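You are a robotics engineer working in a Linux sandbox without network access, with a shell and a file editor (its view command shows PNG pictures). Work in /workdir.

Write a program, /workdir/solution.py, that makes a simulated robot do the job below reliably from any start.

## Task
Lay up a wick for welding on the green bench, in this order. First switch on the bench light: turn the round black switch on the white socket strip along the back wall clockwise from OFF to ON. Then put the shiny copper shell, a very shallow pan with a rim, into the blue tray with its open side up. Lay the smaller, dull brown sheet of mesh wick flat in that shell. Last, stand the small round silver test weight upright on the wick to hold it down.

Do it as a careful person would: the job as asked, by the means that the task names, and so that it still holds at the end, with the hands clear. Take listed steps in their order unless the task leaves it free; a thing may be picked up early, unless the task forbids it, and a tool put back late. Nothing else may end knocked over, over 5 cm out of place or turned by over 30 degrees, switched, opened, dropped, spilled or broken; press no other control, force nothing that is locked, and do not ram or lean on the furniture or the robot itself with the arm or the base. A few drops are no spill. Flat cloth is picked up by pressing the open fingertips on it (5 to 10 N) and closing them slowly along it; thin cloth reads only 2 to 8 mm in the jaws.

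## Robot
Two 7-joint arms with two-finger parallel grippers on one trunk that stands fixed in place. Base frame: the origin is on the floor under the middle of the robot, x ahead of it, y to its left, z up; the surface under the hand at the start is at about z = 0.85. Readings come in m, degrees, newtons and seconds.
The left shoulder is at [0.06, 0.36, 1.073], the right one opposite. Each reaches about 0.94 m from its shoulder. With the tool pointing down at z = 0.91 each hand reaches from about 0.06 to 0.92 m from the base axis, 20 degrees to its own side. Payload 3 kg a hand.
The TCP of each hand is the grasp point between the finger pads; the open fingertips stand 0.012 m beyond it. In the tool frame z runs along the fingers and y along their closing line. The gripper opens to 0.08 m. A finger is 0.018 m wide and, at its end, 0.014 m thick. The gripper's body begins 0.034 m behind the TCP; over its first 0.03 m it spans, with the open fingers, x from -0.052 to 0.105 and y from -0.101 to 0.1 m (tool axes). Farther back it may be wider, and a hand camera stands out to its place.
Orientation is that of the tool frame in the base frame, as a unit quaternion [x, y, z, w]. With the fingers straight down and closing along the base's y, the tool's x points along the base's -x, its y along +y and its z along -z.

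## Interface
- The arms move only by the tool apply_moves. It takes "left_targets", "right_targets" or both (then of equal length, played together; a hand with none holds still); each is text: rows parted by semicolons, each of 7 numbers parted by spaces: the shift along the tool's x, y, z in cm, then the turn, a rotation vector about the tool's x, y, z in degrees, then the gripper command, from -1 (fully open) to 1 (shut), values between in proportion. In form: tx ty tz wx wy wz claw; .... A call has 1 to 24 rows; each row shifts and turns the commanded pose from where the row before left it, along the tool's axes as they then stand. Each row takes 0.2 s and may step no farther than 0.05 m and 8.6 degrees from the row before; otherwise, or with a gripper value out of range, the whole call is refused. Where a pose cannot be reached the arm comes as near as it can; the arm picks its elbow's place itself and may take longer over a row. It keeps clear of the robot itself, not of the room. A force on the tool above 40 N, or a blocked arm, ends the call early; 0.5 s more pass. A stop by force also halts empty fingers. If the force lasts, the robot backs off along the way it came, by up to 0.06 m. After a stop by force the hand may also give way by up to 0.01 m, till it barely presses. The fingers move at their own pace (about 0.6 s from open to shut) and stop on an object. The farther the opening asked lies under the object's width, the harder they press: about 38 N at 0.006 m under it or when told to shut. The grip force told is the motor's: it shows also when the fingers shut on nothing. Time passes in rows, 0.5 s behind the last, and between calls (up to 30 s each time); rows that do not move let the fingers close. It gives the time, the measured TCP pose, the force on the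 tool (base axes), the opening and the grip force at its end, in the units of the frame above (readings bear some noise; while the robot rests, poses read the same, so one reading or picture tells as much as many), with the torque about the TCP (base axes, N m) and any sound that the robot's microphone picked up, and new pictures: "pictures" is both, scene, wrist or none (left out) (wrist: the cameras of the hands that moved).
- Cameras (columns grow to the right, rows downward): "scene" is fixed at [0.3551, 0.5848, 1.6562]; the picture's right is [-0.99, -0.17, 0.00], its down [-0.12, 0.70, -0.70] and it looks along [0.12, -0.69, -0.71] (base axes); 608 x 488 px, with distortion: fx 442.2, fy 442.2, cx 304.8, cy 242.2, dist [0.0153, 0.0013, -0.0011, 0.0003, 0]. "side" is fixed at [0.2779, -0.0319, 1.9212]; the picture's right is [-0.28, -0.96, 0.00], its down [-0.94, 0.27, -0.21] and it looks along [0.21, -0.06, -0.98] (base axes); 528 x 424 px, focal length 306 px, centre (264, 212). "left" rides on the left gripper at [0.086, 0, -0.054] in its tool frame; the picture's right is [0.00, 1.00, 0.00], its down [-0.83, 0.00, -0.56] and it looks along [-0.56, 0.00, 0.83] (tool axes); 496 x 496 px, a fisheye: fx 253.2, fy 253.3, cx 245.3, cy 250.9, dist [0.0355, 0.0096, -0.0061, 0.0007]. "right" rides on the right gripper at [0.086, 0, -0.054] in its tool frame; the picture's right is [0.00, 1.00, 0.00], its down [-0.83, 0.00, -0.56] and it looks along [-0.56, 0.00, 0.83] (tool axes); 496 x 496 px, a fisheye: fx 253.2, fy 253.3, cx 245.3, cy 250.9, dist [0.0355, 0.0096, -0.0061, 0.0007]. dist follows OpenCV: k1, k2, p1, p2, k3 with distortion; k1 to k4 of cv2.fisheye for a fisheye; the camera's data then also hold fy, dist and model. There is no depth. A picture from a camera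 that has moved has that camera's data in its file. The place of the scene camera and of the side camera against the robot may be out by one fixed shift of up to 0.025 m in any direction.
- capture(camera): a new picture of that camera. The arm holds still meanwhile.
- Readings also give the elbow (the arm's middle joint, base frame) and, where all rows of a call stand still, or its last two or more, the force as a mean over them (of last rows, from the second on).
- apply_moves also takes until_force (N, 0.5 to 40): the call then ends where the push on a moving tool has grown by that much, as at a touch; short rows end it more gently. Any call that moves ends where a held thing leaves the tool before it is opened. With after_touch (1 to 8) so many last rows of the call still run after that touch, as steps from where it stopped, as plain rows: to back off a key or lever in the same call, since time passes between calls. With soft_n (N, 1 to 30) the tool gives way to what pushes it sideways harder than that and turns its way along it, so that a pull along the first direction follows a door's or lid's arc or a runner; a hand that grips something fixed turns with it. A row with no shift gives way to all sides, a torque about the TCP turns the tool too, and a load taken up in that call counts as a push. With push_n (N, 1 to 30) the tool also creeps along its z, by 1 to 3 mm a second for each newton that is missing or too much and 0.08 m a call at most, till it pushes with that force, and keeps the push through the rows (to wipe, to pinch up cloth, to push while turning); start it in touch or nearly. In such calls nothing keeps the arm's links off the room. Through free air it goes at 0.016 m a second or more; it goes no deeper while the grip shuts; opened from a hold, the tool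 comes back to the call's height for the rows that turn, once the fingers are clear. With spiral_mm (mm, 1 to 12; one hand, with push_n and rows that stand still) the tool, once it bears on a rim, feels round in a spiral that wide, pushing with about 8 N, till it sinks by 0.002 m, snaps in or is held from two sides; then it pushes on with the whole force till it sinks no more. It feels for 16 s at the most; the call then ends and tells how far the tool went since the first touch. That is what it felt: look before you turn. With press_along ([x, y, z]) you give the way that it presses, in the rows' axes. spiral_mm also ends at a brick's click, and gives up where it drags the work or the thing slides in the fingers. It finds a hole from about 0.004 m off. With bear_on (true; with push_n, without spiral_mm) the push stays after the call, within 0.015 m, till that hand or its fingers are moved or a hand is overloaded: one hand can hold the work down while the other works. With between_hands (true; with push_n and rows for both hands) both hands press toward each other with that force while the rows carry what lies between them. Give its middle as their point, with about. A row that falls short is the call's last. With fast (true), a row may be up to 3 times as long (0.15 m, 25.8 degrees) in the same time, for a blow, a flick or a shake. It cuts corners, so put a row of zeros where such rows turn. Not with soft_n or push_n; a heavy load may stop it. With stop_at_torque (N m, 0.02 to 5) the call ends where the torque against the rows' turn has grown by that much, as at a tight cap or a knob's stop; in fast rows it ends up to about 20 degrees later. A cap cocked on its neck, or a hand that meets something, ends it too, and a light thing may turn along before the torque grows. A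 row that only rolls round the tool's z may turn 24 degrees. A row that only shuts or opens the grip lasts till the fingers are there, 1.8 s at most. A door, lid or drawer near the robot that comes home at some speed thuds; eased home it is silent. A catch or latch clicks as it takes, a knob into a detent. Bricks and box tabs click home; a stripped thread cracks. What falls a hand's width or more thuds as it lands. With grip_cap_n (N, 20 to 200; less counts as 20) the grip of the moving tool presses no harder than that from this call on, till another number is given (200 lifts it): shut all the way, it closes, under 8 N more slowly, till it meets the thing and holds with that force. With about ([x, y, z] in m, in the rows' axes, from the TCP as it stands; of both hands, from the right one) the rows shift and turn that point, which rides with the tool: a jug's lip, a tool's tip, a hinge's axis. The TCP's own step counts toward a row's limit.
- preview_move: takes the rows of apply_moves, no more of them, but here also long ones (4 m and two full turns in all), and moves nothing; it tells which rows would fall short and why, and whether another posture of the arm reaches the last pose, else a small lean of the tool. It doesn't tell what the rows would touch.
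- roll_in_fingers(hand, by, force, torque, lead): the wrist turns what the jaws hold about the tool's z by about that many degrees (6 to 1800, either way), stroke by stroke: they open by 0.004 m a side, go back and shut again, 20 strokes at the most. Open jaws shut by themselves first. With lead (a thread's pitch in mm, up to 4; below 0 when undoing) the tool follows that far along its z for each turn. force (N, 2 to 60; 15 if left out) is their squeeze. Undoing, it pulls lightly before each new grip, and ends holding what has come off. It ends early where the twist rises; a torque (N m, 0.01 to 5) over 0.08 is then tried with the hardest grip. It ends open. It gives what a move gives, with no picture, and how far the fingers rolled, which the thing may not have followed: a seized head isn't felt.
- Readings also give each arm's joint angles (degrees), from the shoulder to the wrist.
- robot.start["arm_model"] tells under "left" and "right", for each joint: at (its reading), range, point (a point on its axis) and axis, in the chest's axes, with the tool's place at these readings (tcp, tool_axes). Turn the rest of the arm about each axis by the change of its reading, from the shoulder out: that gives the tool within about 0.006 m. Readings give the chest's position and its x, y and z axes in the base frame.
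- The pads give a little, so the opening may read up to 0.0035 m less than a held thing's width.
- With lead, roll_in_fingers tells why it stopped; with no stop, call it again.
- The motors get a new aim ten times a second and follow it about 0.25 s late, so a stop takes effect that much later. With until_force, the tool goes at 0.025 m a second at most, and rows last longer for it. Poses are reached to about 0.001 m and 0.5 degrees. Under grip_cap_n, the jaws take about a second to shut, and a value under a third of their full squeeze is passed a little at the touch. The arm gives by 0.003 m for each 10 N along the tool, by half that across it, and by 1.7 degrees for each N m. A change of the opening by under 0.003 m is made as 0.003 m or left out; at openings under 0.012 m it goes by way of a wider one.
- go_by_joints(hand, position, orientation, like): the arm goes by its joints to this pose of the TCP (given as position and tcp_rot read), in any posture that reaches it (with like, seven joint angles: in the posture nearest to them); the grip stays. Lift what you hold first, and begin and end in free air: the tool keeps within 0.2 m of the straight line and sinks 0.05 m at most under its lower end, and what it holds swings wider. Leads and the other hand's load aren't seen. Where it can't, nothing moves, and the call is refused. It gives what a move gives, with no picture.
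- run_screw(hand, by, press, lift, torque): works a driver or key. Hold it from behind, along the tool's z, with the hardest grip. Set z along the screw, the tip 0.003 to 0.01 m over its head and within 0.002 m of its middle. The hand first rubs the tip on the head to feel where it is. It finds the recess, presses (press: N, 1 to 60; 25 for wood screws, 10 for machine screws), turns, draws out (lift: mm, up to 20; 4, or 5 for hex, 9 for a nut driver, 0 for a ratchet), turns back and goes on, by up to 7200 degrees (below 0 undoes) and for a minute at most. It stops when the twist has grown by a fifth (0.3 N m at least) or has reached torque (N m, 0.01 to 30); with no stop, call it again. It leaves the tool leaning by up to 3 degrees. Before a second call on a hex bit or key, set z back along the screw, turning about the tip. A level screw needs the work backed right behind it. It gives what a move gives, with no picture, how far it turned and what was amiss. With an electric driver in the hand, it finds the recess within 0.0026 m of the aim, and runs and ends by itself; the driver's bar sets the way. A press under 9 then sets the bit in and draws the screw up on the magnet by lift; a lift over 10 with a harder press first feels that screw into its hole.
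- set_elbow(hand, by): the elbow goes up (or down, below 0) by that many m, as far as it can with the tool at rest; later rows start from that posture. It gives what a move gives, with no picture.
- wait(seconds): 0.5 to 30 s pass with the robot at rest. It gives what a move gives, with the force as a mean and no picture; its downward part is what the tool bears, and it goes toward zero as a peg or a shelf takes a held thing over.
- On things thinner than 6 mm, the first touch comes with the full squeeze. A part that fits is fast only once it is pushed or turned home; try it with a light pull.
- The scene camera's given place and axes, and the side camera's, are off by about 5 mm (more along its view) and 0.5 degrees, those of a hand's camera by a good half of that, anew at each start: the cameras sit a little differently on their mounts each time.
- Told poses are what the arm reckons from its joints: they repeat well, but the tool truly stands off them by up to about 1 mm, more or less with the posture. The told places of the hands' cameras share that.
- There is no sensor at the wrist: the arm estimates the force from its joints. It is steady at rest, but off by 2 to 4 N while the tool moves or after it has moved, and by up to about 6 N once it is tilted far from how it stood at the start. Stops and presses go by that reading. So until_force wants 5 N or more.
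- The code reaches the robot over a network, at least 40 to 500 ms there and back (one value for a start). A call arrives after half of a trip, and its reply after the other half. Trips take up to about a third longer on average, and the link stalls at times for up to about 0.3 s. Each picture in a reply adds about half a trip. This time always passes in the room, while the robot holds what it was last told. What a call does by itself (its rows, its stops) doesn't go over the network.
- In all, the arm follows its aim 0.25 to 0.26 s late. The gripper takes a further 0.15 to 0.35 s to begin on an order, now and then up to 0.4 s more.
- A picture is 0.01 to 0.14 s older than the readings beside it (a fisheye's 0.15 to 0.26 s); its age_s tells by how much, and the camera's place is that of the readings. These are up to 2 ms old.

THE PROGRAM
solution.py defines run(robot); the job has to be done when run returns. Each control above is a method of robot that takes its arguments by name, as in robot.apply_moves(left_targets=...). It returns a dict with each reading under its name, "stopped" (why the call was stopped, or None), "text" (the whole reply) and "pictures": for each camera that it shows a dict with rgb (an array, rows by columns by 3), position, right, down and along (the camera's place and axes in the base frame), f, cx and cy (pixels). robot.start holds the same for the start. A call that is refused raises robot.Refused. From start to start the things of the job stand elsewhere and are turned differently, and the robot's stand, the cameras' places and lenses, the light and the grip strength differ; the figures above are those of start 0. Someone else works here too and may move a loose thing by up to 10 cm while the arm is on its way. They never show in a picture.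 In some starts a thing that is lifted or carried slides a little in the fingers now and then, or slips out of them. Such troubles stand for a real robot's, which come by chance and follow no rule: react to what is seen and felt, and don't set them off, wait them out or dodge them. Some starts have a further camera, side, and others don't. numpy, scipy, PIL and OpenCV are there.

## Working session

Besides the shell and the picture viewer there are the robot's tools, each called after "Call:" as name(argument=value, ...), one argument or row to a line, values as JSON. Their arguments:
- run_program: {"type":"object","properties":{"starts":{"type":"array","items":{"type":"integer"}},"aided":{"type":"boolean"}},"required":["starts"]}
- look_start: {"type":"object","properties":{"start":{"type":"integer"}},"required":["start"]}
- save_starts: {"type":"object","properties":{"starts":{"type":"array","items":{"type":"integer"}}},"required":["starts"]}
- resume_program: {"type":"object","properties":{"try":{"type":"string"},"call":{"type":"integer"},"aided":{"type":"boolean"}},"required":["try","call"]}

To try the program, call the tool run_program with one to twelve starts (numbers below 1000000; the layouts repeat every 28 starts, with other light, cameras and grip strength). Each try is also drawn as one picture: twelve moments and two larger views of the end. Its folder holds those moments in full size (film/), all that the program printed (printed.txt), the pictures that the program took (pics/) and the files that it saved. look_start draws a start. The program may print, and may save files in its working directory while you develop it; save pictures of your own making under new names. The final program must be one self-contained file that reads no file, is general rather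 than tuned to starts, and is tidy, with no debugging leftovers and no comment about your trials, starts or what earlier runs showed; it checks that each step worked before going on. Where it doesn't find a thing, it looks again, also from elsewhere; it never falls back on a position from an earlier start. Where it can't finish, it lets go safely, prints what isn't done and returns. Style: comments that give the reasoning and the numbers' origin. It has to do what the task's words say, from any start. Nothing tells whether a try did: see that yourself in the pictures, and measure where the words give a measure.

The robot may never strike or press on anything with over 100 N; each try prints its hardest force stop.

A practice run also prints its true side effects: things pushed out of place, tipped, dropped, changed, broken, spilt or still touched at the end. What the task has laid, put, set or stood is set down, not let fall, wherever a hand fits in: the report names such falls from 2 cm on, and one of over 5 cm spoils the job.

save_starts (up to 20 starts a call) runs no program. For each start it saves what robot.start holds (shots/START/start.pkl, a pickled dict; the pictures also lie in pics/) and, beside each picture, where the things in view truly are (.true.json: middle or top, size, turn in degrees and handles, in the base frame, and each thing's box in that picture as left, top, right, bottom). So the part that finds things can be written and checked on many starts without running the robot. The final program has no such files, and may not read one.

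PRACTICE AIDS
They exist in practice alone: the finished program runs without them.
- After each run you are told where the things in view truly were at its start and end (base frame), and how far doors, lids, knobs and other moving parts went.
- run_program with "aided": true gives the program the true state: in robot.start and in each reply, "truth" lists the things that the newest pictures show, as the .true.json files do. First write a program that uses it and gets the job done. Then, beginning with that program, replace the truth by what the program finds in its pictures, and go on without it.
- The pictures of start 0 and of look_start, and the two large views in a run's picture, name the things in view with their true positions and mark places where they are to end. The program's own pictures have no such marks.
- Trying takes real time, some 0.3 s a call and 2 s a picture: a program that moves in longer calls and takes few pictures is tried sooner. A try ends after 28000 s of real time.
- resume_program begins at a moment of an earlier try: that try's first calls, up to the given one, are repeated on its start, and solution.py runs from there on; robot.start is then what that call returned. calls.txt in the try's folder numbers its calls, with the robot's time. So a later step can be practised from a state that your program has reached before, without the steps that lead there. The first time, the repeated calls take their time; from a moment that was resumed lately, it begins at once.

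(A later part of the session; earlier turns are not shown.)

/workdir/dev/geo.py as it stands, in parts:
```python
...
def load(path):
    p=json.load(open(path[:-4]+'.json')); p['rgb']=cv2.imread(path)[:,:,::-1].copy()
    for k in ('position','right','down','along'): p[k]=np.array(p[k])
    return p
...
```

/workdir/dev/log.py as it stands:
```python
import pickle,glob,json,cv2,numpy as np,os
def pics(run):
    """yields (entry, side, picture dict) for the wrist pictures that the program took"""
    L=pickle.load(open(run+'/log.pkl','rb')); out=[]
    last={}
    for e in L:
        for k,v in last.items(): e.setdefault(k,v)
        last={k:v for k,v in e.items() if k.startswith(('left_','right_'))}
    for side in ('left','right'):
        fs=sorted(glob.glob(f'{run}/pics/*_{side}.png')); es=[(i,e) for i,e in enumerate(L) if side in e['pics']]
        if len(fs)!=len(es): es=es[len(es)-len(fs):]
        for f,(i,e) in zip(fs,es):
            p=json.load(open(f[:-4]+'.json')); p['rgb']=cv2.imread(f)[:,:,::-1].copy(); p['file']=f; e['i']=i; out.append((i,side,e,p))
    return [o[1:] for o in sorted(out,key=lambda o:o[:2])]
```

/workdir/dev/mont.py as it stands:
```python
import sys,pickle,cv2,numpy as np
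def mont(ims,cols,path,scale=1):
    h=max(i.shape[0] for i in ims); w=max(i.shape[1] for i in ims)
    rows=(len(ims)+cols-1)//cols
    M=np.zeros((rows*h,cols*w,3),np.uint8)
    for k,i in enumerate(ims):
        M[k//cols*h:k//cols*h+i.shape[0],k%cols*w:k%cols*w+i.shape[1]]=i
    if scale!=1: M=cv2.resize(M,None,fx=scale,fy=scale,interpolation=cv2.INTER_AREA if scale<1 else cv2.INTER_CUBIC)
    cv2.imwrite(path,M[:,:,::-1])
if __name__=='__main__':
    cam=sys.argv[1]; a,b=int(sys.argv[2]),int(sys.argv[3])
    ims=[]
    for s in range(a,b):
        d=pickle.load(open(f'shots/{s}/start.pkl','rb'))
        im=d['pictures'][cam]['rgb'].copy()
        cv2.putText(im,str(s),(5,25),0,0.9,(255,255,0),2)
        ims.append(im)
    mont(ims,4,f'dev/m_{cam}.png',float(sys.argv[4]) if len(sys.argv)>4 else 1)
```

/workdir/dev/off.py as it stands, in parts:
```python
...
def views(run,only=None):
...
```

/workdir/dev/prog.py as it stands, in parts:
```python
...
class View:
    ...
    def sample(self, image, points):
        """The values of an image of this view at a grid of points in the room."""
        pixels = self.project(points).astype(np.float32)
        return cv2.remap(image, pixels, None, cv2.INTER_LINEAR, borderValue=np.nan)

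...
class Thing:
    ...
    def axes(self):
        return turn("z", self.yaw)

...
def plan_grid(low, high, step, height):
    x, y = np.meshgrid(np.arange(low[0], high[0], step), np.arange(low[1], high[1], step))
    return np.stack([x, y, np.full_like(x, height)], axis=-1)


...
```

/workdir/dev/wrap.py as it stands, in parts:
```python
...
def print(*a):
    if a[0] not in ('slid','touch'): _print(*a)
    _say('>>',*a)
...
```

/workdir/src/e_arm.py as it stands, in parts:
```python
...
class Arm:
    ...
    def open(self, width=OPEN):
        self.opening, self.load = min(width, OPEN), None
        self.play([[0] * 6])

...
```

Call:
run_program(
  starts=[2810,2811,2812,2813,2814,2815,2816,2817,2818],
  aided=true,
)

```text
start 2810: the program ran to its end; ended at 222 s after 111 calls; force stops 0; side effects: none; picture: runs/028_start2810/film.png
truly, at the start (base frame, m): wick bench light switch middle [0.929, 0.03, 1.05], turned to 0.0 degrees (shut 0.0, open 90.0); clean shell middle [0.5, -0.188, 0.852], turned -108.0 degrees; wick tray top [0.504, 0.062, 0.854], turned -95.0 degrees; mesh wick middle [0.349, -0.101, 0.851], turned -47.0 degrees; test weight middle [0.402, 0.266, 0.872], turned 114.0 degrees; spot welder lever middle [0.674, -0.451, 1.172], turned to -0.0 degrees (shut 0.0, open 75.0); spot welder ram middle [0.635, -0.4, 1.049], slid to -0.0 (shut 0.0, open 0.04); spot welder power switch middle [0.548, -0.17, 0.91], turned to 0.0 degrees (shut 0.0, open 90.0); wick tray middle [0.504, 0.062, 0.864], turned -95.0 degrees; powder can middle [0.764, -0.149, 1.574], turned -88.0 degrees
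truly, at the end (base frame, m): wick bench light switch middle [0.929, 0.03, 1.05], turned to 90.0 degrees (shut 0.0, open 90.0); clean shell middle [0.491, 0.062, 0.856], turned 175.0 degrees; wick tray top [0.504, 0.062, 0.854], turned -95.0 degrees; mesh wick middle [0.489, 0.061, 0.858], turned -5.0 degrees; test weight middle [0.491, 0.061, 0.881], turned 109.0 degrees; wick tray middle [0.504, 0.062, 0.864], turned -95.0 degrees; spot welder power switch middle [0.548, -0.17, 0.91], turned to 0.0 degrees (shut 0.0, open 90.0); hand brush middle [0.29, -0.761, 0.889], turned 90.0 degrees; spot welder lever middle [0.674, -0.451, 1.172], turned to -0.0 degrees (shut 0.0, open 75.0); spot welder ram middle [0.635, -0.4, 1.049], slid to -0.0 (shut 0.0, open 0.04); powder spoon middle [0.39, -0.68, 0.857], turned -10.0 degrees; powder cup middle [0.43, -0.77, 0.888], turned 90.0 degrees
truly, parts that move: wick bench light switch turns from 0 (shut) to 90 (open) degrees: 0 at the start, 0 to 90 on the way, 90 at the end; spot welder lever turns from 0 (shut) to 75 (open) degrees: -0 at the start, -0 to -0 on the way, -0 at the end; spot welder ram slides from 0 (shut) to 40 (open) mm: -0 at the start, -0 to -0 on the way, -0 at the end; spot welder power switch turns from 0 (shut) to 90 (open) degrees: 0 at the start, 0 to 0 on the way, 0 at the end; wick bench shells drawer slides from 0 (shut) to 384 (open) mm: 0 at the start, 0 to 0 on the way, 0 at the end
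END wick [1.9 1.2 2. ] yaw 0 tilt 0 | weight [-2.  -0.2 23. ] tilt 0 | shell [  1. -13.  -8.] 0
Done: the light switched on, the shell in the tray, the wick in the shell, the weight upright on the wick

start 2811: the program ran to its end; ended at 193 s after 97 calls; force stops 0; side effects: none; picture: runs/028_start2811/film.png
truly, at the start (base frame, m): wick bench light switch middle [0.929, -0.02, 1.05], turned to 0.0 degrees (shut 0.0, open 90.0); clean shell middle [0.445, -0.198, 0.852], turned -95.0 degrees; wick tray top [0.433, 0.182, 0.854], turned 29.0 degrees; mesh wick middle [0.266, -0.158, 0.851], turned 174.0 degrees; test weight middle [0.357, -0.026, 0.872], turned -123.0 degrees; spot welder ram middle [0.635, -0.45, 1.049], slid to -0.0 (shut 0.0, open 0.04); spot welder lever middle [0.673, -0.501, 1.172], turned to -0.0 degrees (shut 0.0, open 75.0); spot welder power switch middle [0.548, -0.22, 0.91], turned to 0.0 degrees (shut 0.0, open 90.0); mesh roll middle [0.76, 0.12, 1.6], turned -91.0 degrees; wick tray middle [0.433, 0.182, 0.864], turned 29.0 degrees; mesh roll middle [0.76, 0.016, 1.6], turned -90.0 degrees
truly, at the end (base frame, m): wick bench light switch middle [0.929, -0.02, 1.05], turned to 90.0 degrees (shut 0.0, open 90.0); clean shell middle [0.434, 0.182, 0.856], turned -61.0 degrees; wick tray top [0.433, 0.182, 0.854], turned 29.0 degrees; mesh wick middle [0.435, 0.182, 0.858], turned 120.0 degrees; test weight middle [0.435, 0.181, 0.881], turned -124.0 degrees; wick tray middle [0.433, 0.182, 0.864], turned 29.0 degrees; spot welder lever middle [0.673, -0.501, 1.172], turned to -0.0 degrees (shut 0.0, open 75.0); spot welder ram middle [0.635, -0.45, 1.049], slid to -0.0 (shut 0.0, open 0.04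); hand brush middle [0.29, -0.811, 0.889], turned 90.0 degrees; spot welder power switch middle [0.548, -0.22, 0.91], turned to 0.0 degrees (shut 0.0, open 90.0); powder spoon middle [0.39, -0.73, 0.857], turned -10.0 degrees
truly, parts that move: wick bench light switch turns from 0 (shut) to 90 (open) degrees: 0 at the start, 0 to 90 on the way, 90 at the end; spot welder ram slides from 0 (shut) to 40 (open) mm: -0 at the start, -0 to -0 on the way, -0 at the end; spot welder lever turns from 0 (shut) to 75 (open) degrees: -0 at the start, -0 to -0 on the way, -0 at the end; spot welder power switch turns from 0 (shut) to 90 (open) degrees: 0 at the start, 0 to 0 on the way, 0 at the end; wick bench shells drawer slides from 0 (shut) to 384 (open) mm: 0 at the start, 0 to 0 on the way, 0 at the end
With the shell: the shell isn't where it was seen
END wick [0.5 0.9 2. ] yaw 1 tilt 0 | weight [ 0.9 -0.5 23. ] tilt 0 | shell [ 1. -0. -8.] 0
Done: the light switched on, the shell in the tray, the wick in the shell, the weight upright on the wick

start 2812: the program ran to its end; ended at 187 s after 102 calls; force stops 0; side effects: none; picture: runs/028_start2812/film.png
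truly, at the start (base frame, m): wick bench light switch middle [0.929, -0.02, 1.05], turned to 0.0 degrees (shut 0.0, open 90.0); clean shell middle [0.48, -0.335, 0.852], turned 21.0 degrees; wick tray top [0.459, 0.101, 0.854], turned 92.0 degrees; mesh wick middle [0.472, -0.077, 0.851], turned -110.0 degrees; test weight middle [0.302, 0.179, 0.872], turned -161.0 degrees; spot welder lever middle [0.673, -0.501, 1.172], turned to -0.0 degrees (shut 0.0, open 75.0); spot welder ram middle [0.635, -0.45, 1.049], slid to -0.0 (shut 0.0, open 0.04); spot welder power switch middle [0.548, -0.22, 0.91], turned to 0.0 degrees (shut 0.0, open 90.0); wick tray middle [0.459, 0.101, 0.864], turned 92.0 degrees; mesh roll middle [0.76, 0.12, 1.6], turned -91.0 degrees
truly, at the end (base frame, m): wick bench light switch middle [0.929, -0.02, 1.05], turned to 90.0 degrees (shut 0.0, open 90.0); clean shell middle [0.459, 0.101, 0.856], turned 2.0 degrees; wick tray top [0.459, 0.1, 0.854], turned 92.0 degrees; mesh wick middle [0.458, 0.102, 0.858], turned -178.0 degrees; test weight middle [0.458, 0.101, 0.881], turned -159.0 degrees; wick tray middle [0.459, 0.1, 0.864], turned 92.0 degrees; contact thermometer middle [0.375, 0.764, 0.862], turned 70.0 degrees; spot welder power switch middle [0.548, -0.22, 0.91], turned to 0.0 degrees (shut 0.0, open 90.0)
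truly, parts that move: wick bench light switch turns from 0 (shut) to 90 (open) degrees: 0 at the start, 0 to 90 on the way, 90 at the end; spot welder lever turns from 0 (shut) to 75 (open) degrees: -0 at the start, -0 to -0 on the way, -0 at the end; spot welder ram slides from 0 (shut) to 40 (open) mm: -0 at the start, -0 to -0 on the way, -0 at the end; spot welder power switch turns from 0 (shut) to 90 (open) degrees: 0 at the start, 0 to 0 on the way, 0 at the end
END wick [-1.  1.  2.] yaw 0 tilt 0 | weight [-0. -1. 23.] tilt 0 | shell [ 1. -0. -8.] 0
Done: the light switched on, the shell in the tray, the wick in the shell, the weight upright on the wick

start 2813: the program ran to its end; ended at 270 s after 143 calls; force stops 0; side effects: none; picture: runs/028_start2813/film.png
truly, at the start (base frame, m): wick bench light switch middle [0.929, -0.07, 1.05], turned to 0.0 degrees (shut 0.0, open 90.0); clean shell middle [0.431, -0.046, 0.852], turned -173.0 degrees; wick tray top [0.489, 0.166, 0.854], turned 89.0 degrees; mesh wick middle [0.409, -0.184, 0.851], turned -103.0 degrees; test weight middle [0.497, 0.023, 0.872], turned 18.0 degrees; spot welder power switch middle [0.548, -0.27, 0.91], turned to 0.0 degrees (shut 0.0, open 90.0); spot welder ram middle [0.635, -0.5, 1.049], slid to -0.0 (shut 0.0, open 0.04); spot welder lever middle [0.674, -0.551, 1.172], turned to -0.0 degrees (shut 0.0, open 75.0); wick tray middle [0.489, 0.166, 0.864], turned 89.0 degrees
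truly, at the end (base frame, m): wick bench light switch middle [0.929, -0.07, 1.05], turned to 90.0 degrees (shut 0.0, open 90.0); clean shell middle [0.489, 0.165, 0.856], turned 180.0 degrees; wick tray top [0.489, 0.166, 0.854], turned 89.0 degrees; mesh wick middle [0.49, 0.165, 0.858], turned 180.0 degrees; test weight middle [0.488, 0.165, 0.881], turned 17.0 degrees; wick tray middle [0.489, 0.166, 0.864], turned 89.0 degrees; spot welder lever middle [0.674, -0.551, 1.172], turned to -0.0 degrees (shut 0.0, open 75.0); spot welder ram middle [0.635, -0.5, 1.049], slid to -0.0 (shut 0.0, open 0.04); spot welder power switch middle [0.548, -0.27, 0.91], turned to 0.0 degrees (shut 0.0, open 90.0); hand brush middle [0.29, -0.861, 0.889], turned 90.0 degrees; powder spoon middle [0.39, -0.78, 0.857], turned -10.0 degrees
truly, parts that move: wick bench light switch turns from 0 (shut) to 90 (open) degrees: 0 at the start, 0 to 90 on the way, 90 at the end; spot welder power switch turns from 0 (shut) to 90 (open) degrees: 0 at the start, 0 to 0 on the way, 0 at the end; spot welder ram slides from 0 (shut) to 40 (open) mm: -0 at the start, -0 to -0 on the way, -0 at the end; spot welder lever turns from 0 (shut) to 75 (open) degrees: -0 at the start, -0 to -0 on the way, -0 at the end
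With the wick: the wick slipped out of the fingers
END wick [-1. -0.  2.] yaw 0 tilt 0 | weight [ 2.  0. 23.] tilt 0 | shell [-1. -0. -8.] 0
Done: the light switched on, the shell in the tray, the wick in the shell, the weight upright on the wick

start 2814: the program ran to its end; ended at 260 s after 158 calls; force stops 0; side effects: none; picture: runs/028_start2814/film.png
truly, at the start (base frame, m): wick bench light switch middle [0.929, -0.07, 1.05], turned to 0.0 degrees (shut 0.0, open 90.0); clean shell middle [0.463, -0.381, 0.852], turned 10.0 degrees; wick tray top [0.465, 0.123, 0.854], turned -106.0 degrees; mesh wick middle [0.285, -0.134, 0.851], turned 90.0 degrees; test weight middle [0.434, -0.07, 0.872], turned 177.0 degrees; spot welder ram middle [0.635, -0.5, 1.049], slid to -0.0 (shut 0.0, open 0.04); spot welder lever middle [0.673, -0.551, 1.172], turned to -0.0 degrees (shut 0.0, open 75.0); spot welder power switch middle [0.548, -0.27, 0.91], turned to 0.0 degrees (shut 0.0, open 90.0); wick tray middle [0.465, 0.123, 0.864], turned -106.0 degrees
truly, at the end (base frame, m): wick bench light switch middle [0.929, -0.07, 1.05], turned to 90.0 degrees (shut 0.0, open 90.0); clean shell middle [0.465, 0.123, 0.856], turned -17.0 degrees; wick tray top [0.465, 0.123, 0.854], turned -106.0 degrees; mesh wick middle [0.464, 0.121, 0.858], turned 163.0 degrees; test weight middle [0.465, 0.123, 0.881], turned 175.0 degrees; wick tray middle [0.465, 0.123, 0.864], turned -106.0 degrees; spot welder lever middle [0.673, -0.551, 1.172], turned to -0.0 degrees (shut 0.0, open 75.0); spot welder ram middle [0.635, -0.5, 1.049], slid to -0.0 (shut 0.0, open 0.04); spot welder power switch middle [0.548, -0.27, 0.91], turned to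 0.0 degrees (shut 0.0, open 90.0); hand brush middle [0.29, -0.861, 0.889], turned 90.0 degrees
truly, parts that move: wick bench light switch turns from 0 (shut) to 90 (open) degrees: 0 at the start, 0 to 90 on the way, 90 at the end; spot welder ram slides from 0 (shut) to 40 (open) mm: -0 at the start, -0 to -0 on the way, -0 at the end; spot welder lever turns from 0 (shut) to 75 (open) degrees: -0 at the start, -0 to -0 on the way, -0 at the end; spot welder power switch turns from 0 (shut) to 90 (open) degrees: 0 at the start, 0 to 0 on the way, 0 at the end; wick bench shells drawer slides from 0 (shut) to 384 (open) mm: 0 at the start, 0 to 0 on the way, 0 at the end; wick bench powder drawer slides from 0 (shut) to 384 (open) mm: 0 at the start, 0 to 0 on the way, 0 at the end
With the shell: the shell slipped out of the fingers
With the shell: the shell slipped out of the fingers
With the shell: the shell slipped out of the fingers
With the wick: the wick isn't where it was seen
END wick [-0.4 -2.2  2. ] yaw 0 tilt 0 | weight [ 0.4  2.2 23. ] tilt 0 | shell [ 0.  0. -8.] 0
Done: the light switched on, the shell in the tray, the wick in the shell, the weight upright on the wick

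start 2815: the program ran to its end; ended at 199 s after 108 calls; force stops 0; side effects: none; picture: runs/028_start2815/film.png
truly, at the start (base frame, m): wick bench light switch middle [0.929, -0.02, 1.05], turned to 0.0 degrees (shut 0.0, open 90.0); clean shell middle [0.277, -0.155, 0.852], turned 100.0 degrees; wick tray top [0.487, 0.16, 0.854], turned 167.0 degrees; mesh wick middle [0.329, -0.054, 0.851], turned 44.0 degrees; test weight middle [0.323, 0.024, 0.872], turned 168.0 degrees; spot welder ram middle [0.635, -0.45, 1.049], slid to -0.0 (shut 0.0, open 0.04); spot welder lever middle [0.673, -0.501, 1.172], turned to -0.0 degrees (shut 0.0, open 75.0); spot welder power switch middle [0.548, -0.22, 0.91], turned to 0.0 degrees (shut 0.0, open 90.0); wick tray middle [0.487, 0.16, 0.864], turned 167.0 degrees
truly, at the end (base frame, m): wick bench light switch middle [0.929, -0.02, 1.05], turned to 90.0 degrees (shut 0.0, open 90.0); clean shell middle [0.489, 0.16, 0.856], turned 78.0 degrees; wick tray top [0.487, 0.16, 0.854], turned 167.0 degrees; mesh wick middle [0.489, 0.16, 0.858], turned 78.0 degrees; test weight middle [0.489, 0.159, 0.881], turned 169.0 degrees; wick tray middle [0.487, 0.16, 0.864], turned 167.0 degrees; spot welder lever middle [0.673, -0.501, 1.172], turned to -0.0 degrees (shut 0.0, open 75.0); spot welder ram middle [0.635, -0.45, 1.049], slid to -0.0 (shut 0.0, open 0.04); hand brush middle [0.29, -0.811, 0.889], turned 90.0 degrees; spot welder power switch middle [0.548, -0.22, 0.91], turned to 0.0 degrees (shut 0.0, open 90.0); powder spoon middle [0.39, -0.73, 0.857], turned -10.0 degrees
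truly, parts that move: wick bench light switch turns from 0 (shut) to 90 (open) degrees: 0 at the start, 0 to 90 on the way, 90 at the end; spot welder ram slides from 0 (shut) to 40 (open) mm: -0 at the start, -0 to -0 on the way, -0 at the end; spot welder lever turns from 0 (shut) to 75 (open) degrees: -0 at the start, -0 to -0 on the way, -0 at the end; spot welder power switch turns from 0 (shut) to 90 (open) degrees: 0 at the start, 0 to 0 on the way, 0 at the end; wick bench shells drawer slides from 0 (shut) to 384 (open) mm: 0 at the start, 0 to 0 on the way, 0 at the end
With the weight: the weight slipped out of the fingers
END wick [0. 0. 2.] yaw 0 tilt 0 | weight [-1.  -0.2 23. ] tilt 0 | shell [-2. -0. -8.] 0
Done: the light switched on, the shell in the tray, the wick in the shell, the weight upright on the wick

start 2816: the program ran to its end; ended at 260 s after 155 calls; force stops 0; side effects: none; picture: runs/028_start2816/film.png
truly, at the start (base frame, m): wick bench light switch middle [0.929, -0.02, 1.05], turned to 0.0 degrees (shut 0.0, open 90.0); clean shell middle [0.434, -0.219, 0.852], turned -64.0 degrees; wick tray top [0.44, 0.011, 0.854], turned 108.0 degrees; mesh wick middle [0.271, 0.063, 0.851], turned 60.0 degrees; test weight middle [0.321, 0.2, 0.872], turned 84.0 degrees; spot welder lever middle [0.674, -0.501, 1.172], turned to -0.0 degrees (shut 0.0, open 75.0); spot welder ram middle [0.635, -0.45, 1.049], slid to -0.0 (shut 0.0, open 0.04); spot welder power switch middle [0.548, -0.22, 0.91], turned to 0.0 degrees (shut 0.0, open 90.0); powder can middle [0.764, -0.199, 1.574], turned -88.0 degrees; mesh roll middle [0.759, 0.12, 1.6], turned -91.0 degrees
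truly, at the end (base frame, m): wick bench light switch middle [0.929, -0.02, 1.05], turned to 90.0 degrees (shut 0.0, open 90.0); clean shell middle [0.441, 0.01, 0.856], turned -72.0 degrees; wick tray top [0.44, 0.011, 0.854], turned 108.0 degrees; mesh wick middle [0.442, 0.009, 0.858], turned 108.0 degrees; test weight middle [0.442, 0.011, 0.881], turned 73.0 degrees; wick tray middle [0.44, 0.011, 0.864], turned 108.0 degrees; spot welder power switch middle [0.548, -0.22, 0.91], turned to 0.0 degrees (shut 0.0, open 90.0); contact thermometer middle [0.375, 0.764, 0.862], turned 70.0 degrees
truly, parts that move: wick bench light switch turns from 0 (shut) to 90 (open) degrees: 0 at the start, 0 to 90 on the way, 90 at the end; spot welder lever turns from 0 (shut) to 75 (open) degrees: -0 at the start, -0 to -0 on the way, -0 at the end; spot welder ram slides from 0 (shut) to 40 (open) mm: -0 at the start, -0 to -0 on the way, -0 at the end; spot welder power switch turns from 0 (shut) to 90 (open) degrees: 0 at the start, 0 to 0 on the way, 0 at the end; wick bench shells drawer slides from 0 (shut) to 384 (open) mm: 0 at the start, 0 to 0 on the way, 0 at the end; wick bench powder drawer slides from 0 (shut) to 384 (open) mm: 0 at the start, 0 to 0 on the way, 0 at the end
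With the shell: the shell slipped out of the fingers
With the weight: the weight isn't where it was seen
With the weight: the weight slipped out of the fingers
END wick [1.3 0.6 2. ] yaw 0 tilt 0 | weight [-1.9  0.6 23. ] tilt 0 | shell [-1. -1. -8.] 0
Done: the light switched on, the shell in the tray, the wick in the shell, the weight upright on the wick

start 2817: the program ran to its end; ended at 82 s after 45 calls; force stops 0; side effects: none; picture: runs/028_start2817/film.png
truly, at the start (base frame, m): wick bench light switch middle [0.929, -0.02, 1.05], turned to 0.0 degrees (shut 0.0, open 90.0); clean shell middle [0.423, -0.336, 0.852], turned -178.0 degrees; wick tray top [0.454, 0.216, 0.854], turned -168.0 degrees; mesh wick middle [0.366, -0.106, 0.851], turned -7.0 degrees; test weight middle [0.242, -0.04, 0.872], turned 173.0 degrees; spot welder lever middle [0.674, -0.501, 1.172], turned to -0.0 degrees (shut 0.0, open 75.0); spot welder ram middle [0.635, -0.45, 1.049], slid to -0.0 (shut 0.0, open 0.04); spot welder power switch middle [0.548, -0.22, 0.91], turned to 0.0 degrees (shut 0.0, open 90.0); mesh roll middle [0.759, 0.12, 1.6], turned -91.0 degrees; mesh roll middle [0.76, 0.016, 1.6], turned -90.0 degrees; wick tray middle [0.454, 0.216, 0.864], turned -168.0 degrees
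truly, at the end (base frame, m): wick bench light switch middle [0.929, -0.02, 1.05], turned to 90.0 degrees (shut 0.0, open 90.0); clean shell middle [0.423, -0.336, 0.852], turned -178.0 degrees; wick tray top [0.454, 0.216, 0.854], turned -168.0 degrees; mesh wick middle [0.366, -0.106, 0.851], turned -7.0 degrees; test weight middle [0.242, -0.04, 0.872], turned 173.0 degrees; spot welder ram middle [0.635, -0.45, 1.049], slid to -0.0 (shut 0.0, open 0.04); spot welder power switch middle [0.548, -0.22, 0.91], turned to 0.0 degrees (shut 0.0, open 90.0); spot welder lever middle [0.674, -0.501, 1.172], turned to -0.0 degrees (shut 0.0, open 75.0); wick tray middle [0.454, 0.216, 0.864], turned -168.0 degrees
truly, parts that move: wick bench light switch turns from 0 (shut) to 90 (open) degrees: 0 at the start, 0 to 90 on the way, 90 at the end; spot welder lever turns from 0 (shut) to 75 (open) degrees: -0 at the start, -0 to -0 on the way, -0 at the end; spot welder ram slides from 0 (shut) to 40 (open) mm: -0 at the start, -0 to -0 on the way, -0 at the end; spot welder power switch turns from 0 (shut) to 90 (open) degrees: 0 at the start, 0 to 0 on the way, 0 at the end
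Giving up: not found: weight
Not done: the shell in the tray, the wick in the shell, the weight upright on the wick

start 2818: the program ran to its end; ended at 196 s after 100 calls; force stops 0; side effects: none; picture: runs/028_start2818/film.png
truly, at the start (base frame, m): wick bench light switch middle [0.929, -0.07, 1.05], turned to 0.0 degrees (shut 0.0, open 90.0); clean shell middle [0.342, -0.387, 0.852], turned -129.0 degrees; wick tray top [0.469, 0.029, 0.854], turned 115.0 degrees; mesh wick middle [0.357, -0.218, 0.851], turned -98.0 degrees; test weight middle [0.304, 0.139, 0.872], turned 173.0 degrees; spot welder lever middle [0.674, -0.551, 1.172], turned to -0.0 degrees (shut 0.0, open 75.0); spot welder ram middle [0.635, -0.5, 1.049], slid to -0.0 (shut 0.0, open 0.04); spot welder power switch middle [0.548, -0.27, 0.91], turned to 0.0 degrees (shut 0.0, open 90.0); wick tray middle [0.469, 0.029, 0.864], turned 115.0 degrees; mesh roll middle [0.76, 0.07, 1.6], turned -91.0 degrees
truly, at the end (base frame, m): wick bench light switch middle [0.929, -0.07, 1.05], turned to 90.0 degrees (shut 0.0, open 90.0); clean shell middle [0.47, 0.03, 0.856], turned -155.0 degrees; wick tray top [0.469, 0.029, 0.854], turned 115.0 degrees; mesh wick middle [0.471, 0.029, 0.858], turned -154.0 degrees; test weight middle [0.471, 0.029, 0.881], turned 168.0 degrees; wick tray middle [0.469, 0.029, 0.864], turned 115.0 degrees; contact thermometer middle [0.375, 0.714, 0.862], turned 70.0 degrees; spot welder power switch middle [0.548, -0.27, 0.91], turned to 0.0 degrees (shut 0.0, open 90.0)
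truly, parts that move: wick bench light switch turns from 0 (shut) to 90 (open) degrees: 0 at the start, 0 to 90 on the way, 90 at the end; spot welder lever turns from 0 (shut) to 75 (open) degrees: -0 at the start, -0 to -0 on the way, -0 at the end; spot welder ram slides from 0 (shut) to 40 (open) mm: -0 at the start, -0 to -0 on the way, -0 at the end; spot welder power switch turns from 0 (shut) to 90 (open) degrees: 0 at the start, 0 to 0 on the way, 0 at the end; wick bench shells drawer slides from 0 (shut) to 384 (open) mm: 0 at the start, 0 to 0 on the way, 0 at the end; wick bench powder drawer slides from 0 (shut) to 384 (open) mm: 0 at the start, 0 to 0 on the way, 0 at the end
With the shell: the shell isn't where it was seen
END wick [-0.5  1.3  2. ] yaw 1 tilt 0 | weight [ 0.  0. 23.] tilt 0 | shell [ 0. -1. -8.] 0
Done: the light switched on, the shell in the tray, the wick in the shell, the weight upright on the wick
```

```bash
cd /workdir; grep -n "find weight" runs/028_start2817/trace.txt; cat dev/t53.py; python - <<'E'
import pickle
L=pickle.load(open('runs/028_start2817/log.pkl','rb'))
print([(i,e['pics']) for i,e in enumerate(L) if e['pics']])
E
```

```text
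42:      find weight 0.45
43:      find weight 0.44
48:      find weight 0.44
49:      find weight 0.47
54:      find weight 0.44
55:      find weight 0.40
60:      find weight 0.48
61:      find weight 0.32
66:      find weight 0.46
67:      find weight 0.44
from off import *
ims=[];ims2=[]
for s in sys.argv[1].split():
    run,idx=s.split(':')
    for e,a,v in views('../runs/'+run,[int(i) for i in idx.split(',')]):
        t=e['known']['test weight']; c=np.array(t['centre'])
        g=P.plan_grid(c[:2]-0.04,c[:2]+0.04,0.0004,c[2])
        im=np.uint8(np.nan_to_num(v.sample(v.rgb,g)))[:200,:200].copy(); cv2.putText(im,f"{run[-7:]} {e['i']} z{a.position[2]:.2f}",(3,14),0,0.5,(255,255,0),1)
        g=P.plan_grid(c[:2]-0.08,c[:2]+0.08,0.001,c[2]); st=cv2.resize(P.steel(v,g)[40:120,40:120],(200,200))
        ims.append(np.vstack([im,np.uint8(np.dstack([st]*3)*255)]))
mont(ims,8,'m.png',1)
[(0, ['scene', 'right', 'left', 'side']), (2, ['left']), (4, ['right']), (7, ['left']), (9, ['left']), (11, ['left']), (23, ['left']), (27, ['left']), (29, ['right']), (31, ['left']), (33, ['right']), (35, ['right']), (37, ['left']), (39, ['left']), (41, ['right']), (43, ['right']), (45, ['left'])]
```

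```bash
cd /workdir/dev; python t53.py "028_start2817:27,29,31,33,35,37,39,41"; cp m.png m1.png; cat t48.py; python t48.py 028_start2817:27,29,31,33
```

```text
from off import *
ims=[]
for spec in sys.argv[1:]:
    run,idx=spec.split(':'); idx=[int(i) for i in idx.split(',')]
    for e,a,v in views('../runs/'+run,idx):
        im=np.uint8(v.rgb).copy(); cv2.putText(im,f"{run} {e['i']}",(3,14),0,0.5,(255,255,0),1); ims.append(im)
        b=a.position+P.plan_grid((-0.008,-0.004),(0.008,0.004),0.002,P.TIP)@a.axes.T
        if a.width<0.02: print(run,e['i'],np.nanmean(v.sample(v.maps['copper'],b)),np.nanmean(v.sample(v.red,b)),v.sample(v.rgb,b).mean((0,1)),np.nanmean(v.sample(v.maps['blue'],b)))
mont(ims,4,'m.png',float(0.9))
```

View /workdir/dev/m1.png

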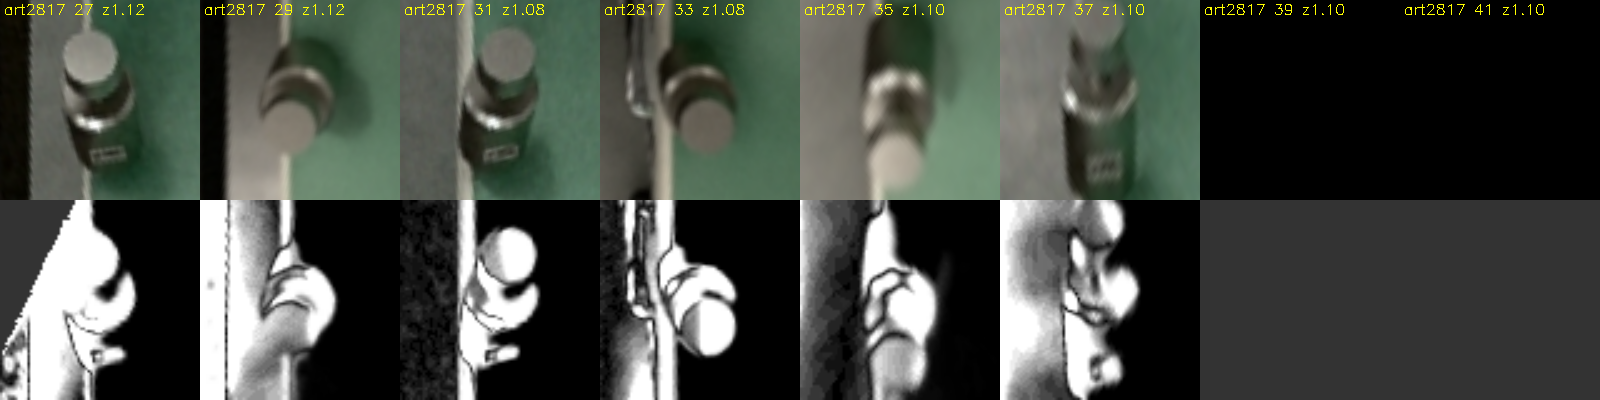

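View /workdir/dev/m.png

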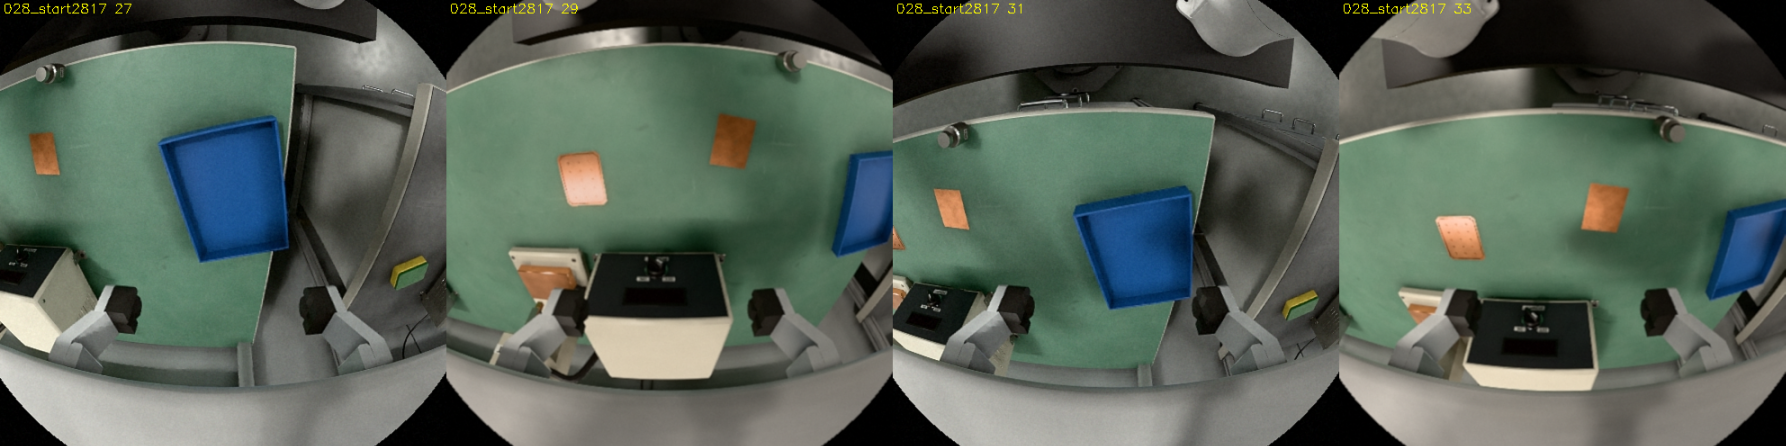

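```bash
cd /workdir/dev; head -c 1500 t52.py; echo ------; head -c 1500 t55.py; cat > t63.py <<'E'
from off import *
ims=[]
for spec in ['028_start2817:27,31,33','027_start2807:*','028_start2810:*']:
    run,idx=spec.split(':')
    n=0
    for e,a,v in views('../runs/'+run,None if idx=='*' else [int(i) for i in idx.split(',')]):
        if a.axes[2,2]>-0.99 or n>=(3 if idx!='*' else 2): continue
        n+=1
        sw=np.array(e['known']['wick bench light switch']['centre'])+[0.011,0,0]
        lo=sw[:2]+P.MAT_LOW; hi=sw[:2]+P.MAT_HIGH
        y=a.position[1]
        g=P.plan_grid((lo[0]-0.03,y-0.05),(lo[0]+0.03,y+0.05),0.00025,0.85)
        im=np.uint8(np.nan_to_num(v.sample(v.rgb,g)))[:400,:240].copy(); im[::8,120]=(255,0,0)
        g=P.plan_grid((0.3,hi[1]-0.03),(0.4,hi[1]+0.03),0.00025,0.85)
        im2=np.uint8(np.nan_to_num(v.sample(v.rgb,g))).transpose(1,0,2)[:400,:240].copy(); im2[::8,120]=(255,0,0)
        ims.append(np.vstack([im,im2]))
mont(ims,7,'m.png',0.7)
E
python t63.py
```

```text
from off import *
import glob,time,pickle
from multiprocessing import Pool
def job(run):
  out=[]; tell=[]
  P._say=lambda *a: tell.append(a[1:])
  for e,a,v in views(run):
    t=e['known'].get('test weight')
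    if not t or a.width<0.04: continue
    ly=t['tilt']>45
    c=np.array(t['centre']); foot=c[2]-(0.0145 if ly else 0.022)
    if not v.shows(P.replace(P.WEIGHT,place=np.array([*c[:2],foot]))): continue
    d=c-v.origin
    if np.hypot(*(c-a.position)[:2])>0.1 and a.position[2]<1.05: continue
    sw=np.array(e['known']['wick bench light switch']['centre'])+[0.011,0,0]; ok=P.Bench(sw).on_mat
    u,su=P.search_weight(v,c[:2]-0.1,c[:2]+0.1,foot,ok)
    out.append((run[-11:],e['i'],ly,u.toppled,np.linalg.norm(d),np.degrees(np.arctan2(np.hypot(*d[:2]),-d[2])),c[2],np.linalg.norm((u.place-c)[:2])*1000,*tell[-1]))
  return out
if __name__=='__main__':
  R=sum(Pool(2).map(job,sorted(glob.glob('../runs/02[012]*')+glob.glob('../runs/01[78]*'))),[])
  f=lambda r: print(*r[:4],'d%.2f obl%.0f z%.3f e%.0f tell %.0f/%.0f lying %.2f up %.2f'%r[4:])
  U=[r for r in R if not r[2]]; L=[r for r in R if r[2]]; print(len(U),len(L))
  key=lambda r:r[8]-0.7*r[9]
  for r in sorted(U,key=key)[-8:]: f(r)
  print()
  for r in sorted(L,key=key)[:8]: f(r)
  print()
  for r in sorted([r for r in U if r[0]!='/021_start6'],key=lambda r:r[-1])[:12]: f(r)
  print()
  for r in sorted(U,key=lambda r:-r[7])[:6]: f(r)
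------
from off import *
import glob,re
V=[]
for run in sorted(glob.glob('../runs/022*')):
  for e,a,v in views(run):
    t=e['known'].get('test weight')
    if not t or t['tilt']<45: continue
    c=np.array(t['centre']); foot=c[2]-0.0145
    if v.shows(P.replace(P.WEIGHT,place=np.array([*c[:2],foot]))) and np.linalg.norm(c-v.origin)<0.25: V.append((v,c,foot))
for dz in (0,0.004,0.007,0.01):
    E=[]
    for v,c,foot in V:
        u,s=P.search_weight(v,c[:2]-0.01,c[:2]+0.01,foot+dz,lambda g:g[...,0]>0)
        E.append([*((u.place-c)@u.axes)[:2]*1000,s*100,u.toppled])
    E=np.array(E); print(dz,E.mean(0).round(1),E.std(0).round(1),abs(E).max(0).round(1))
```

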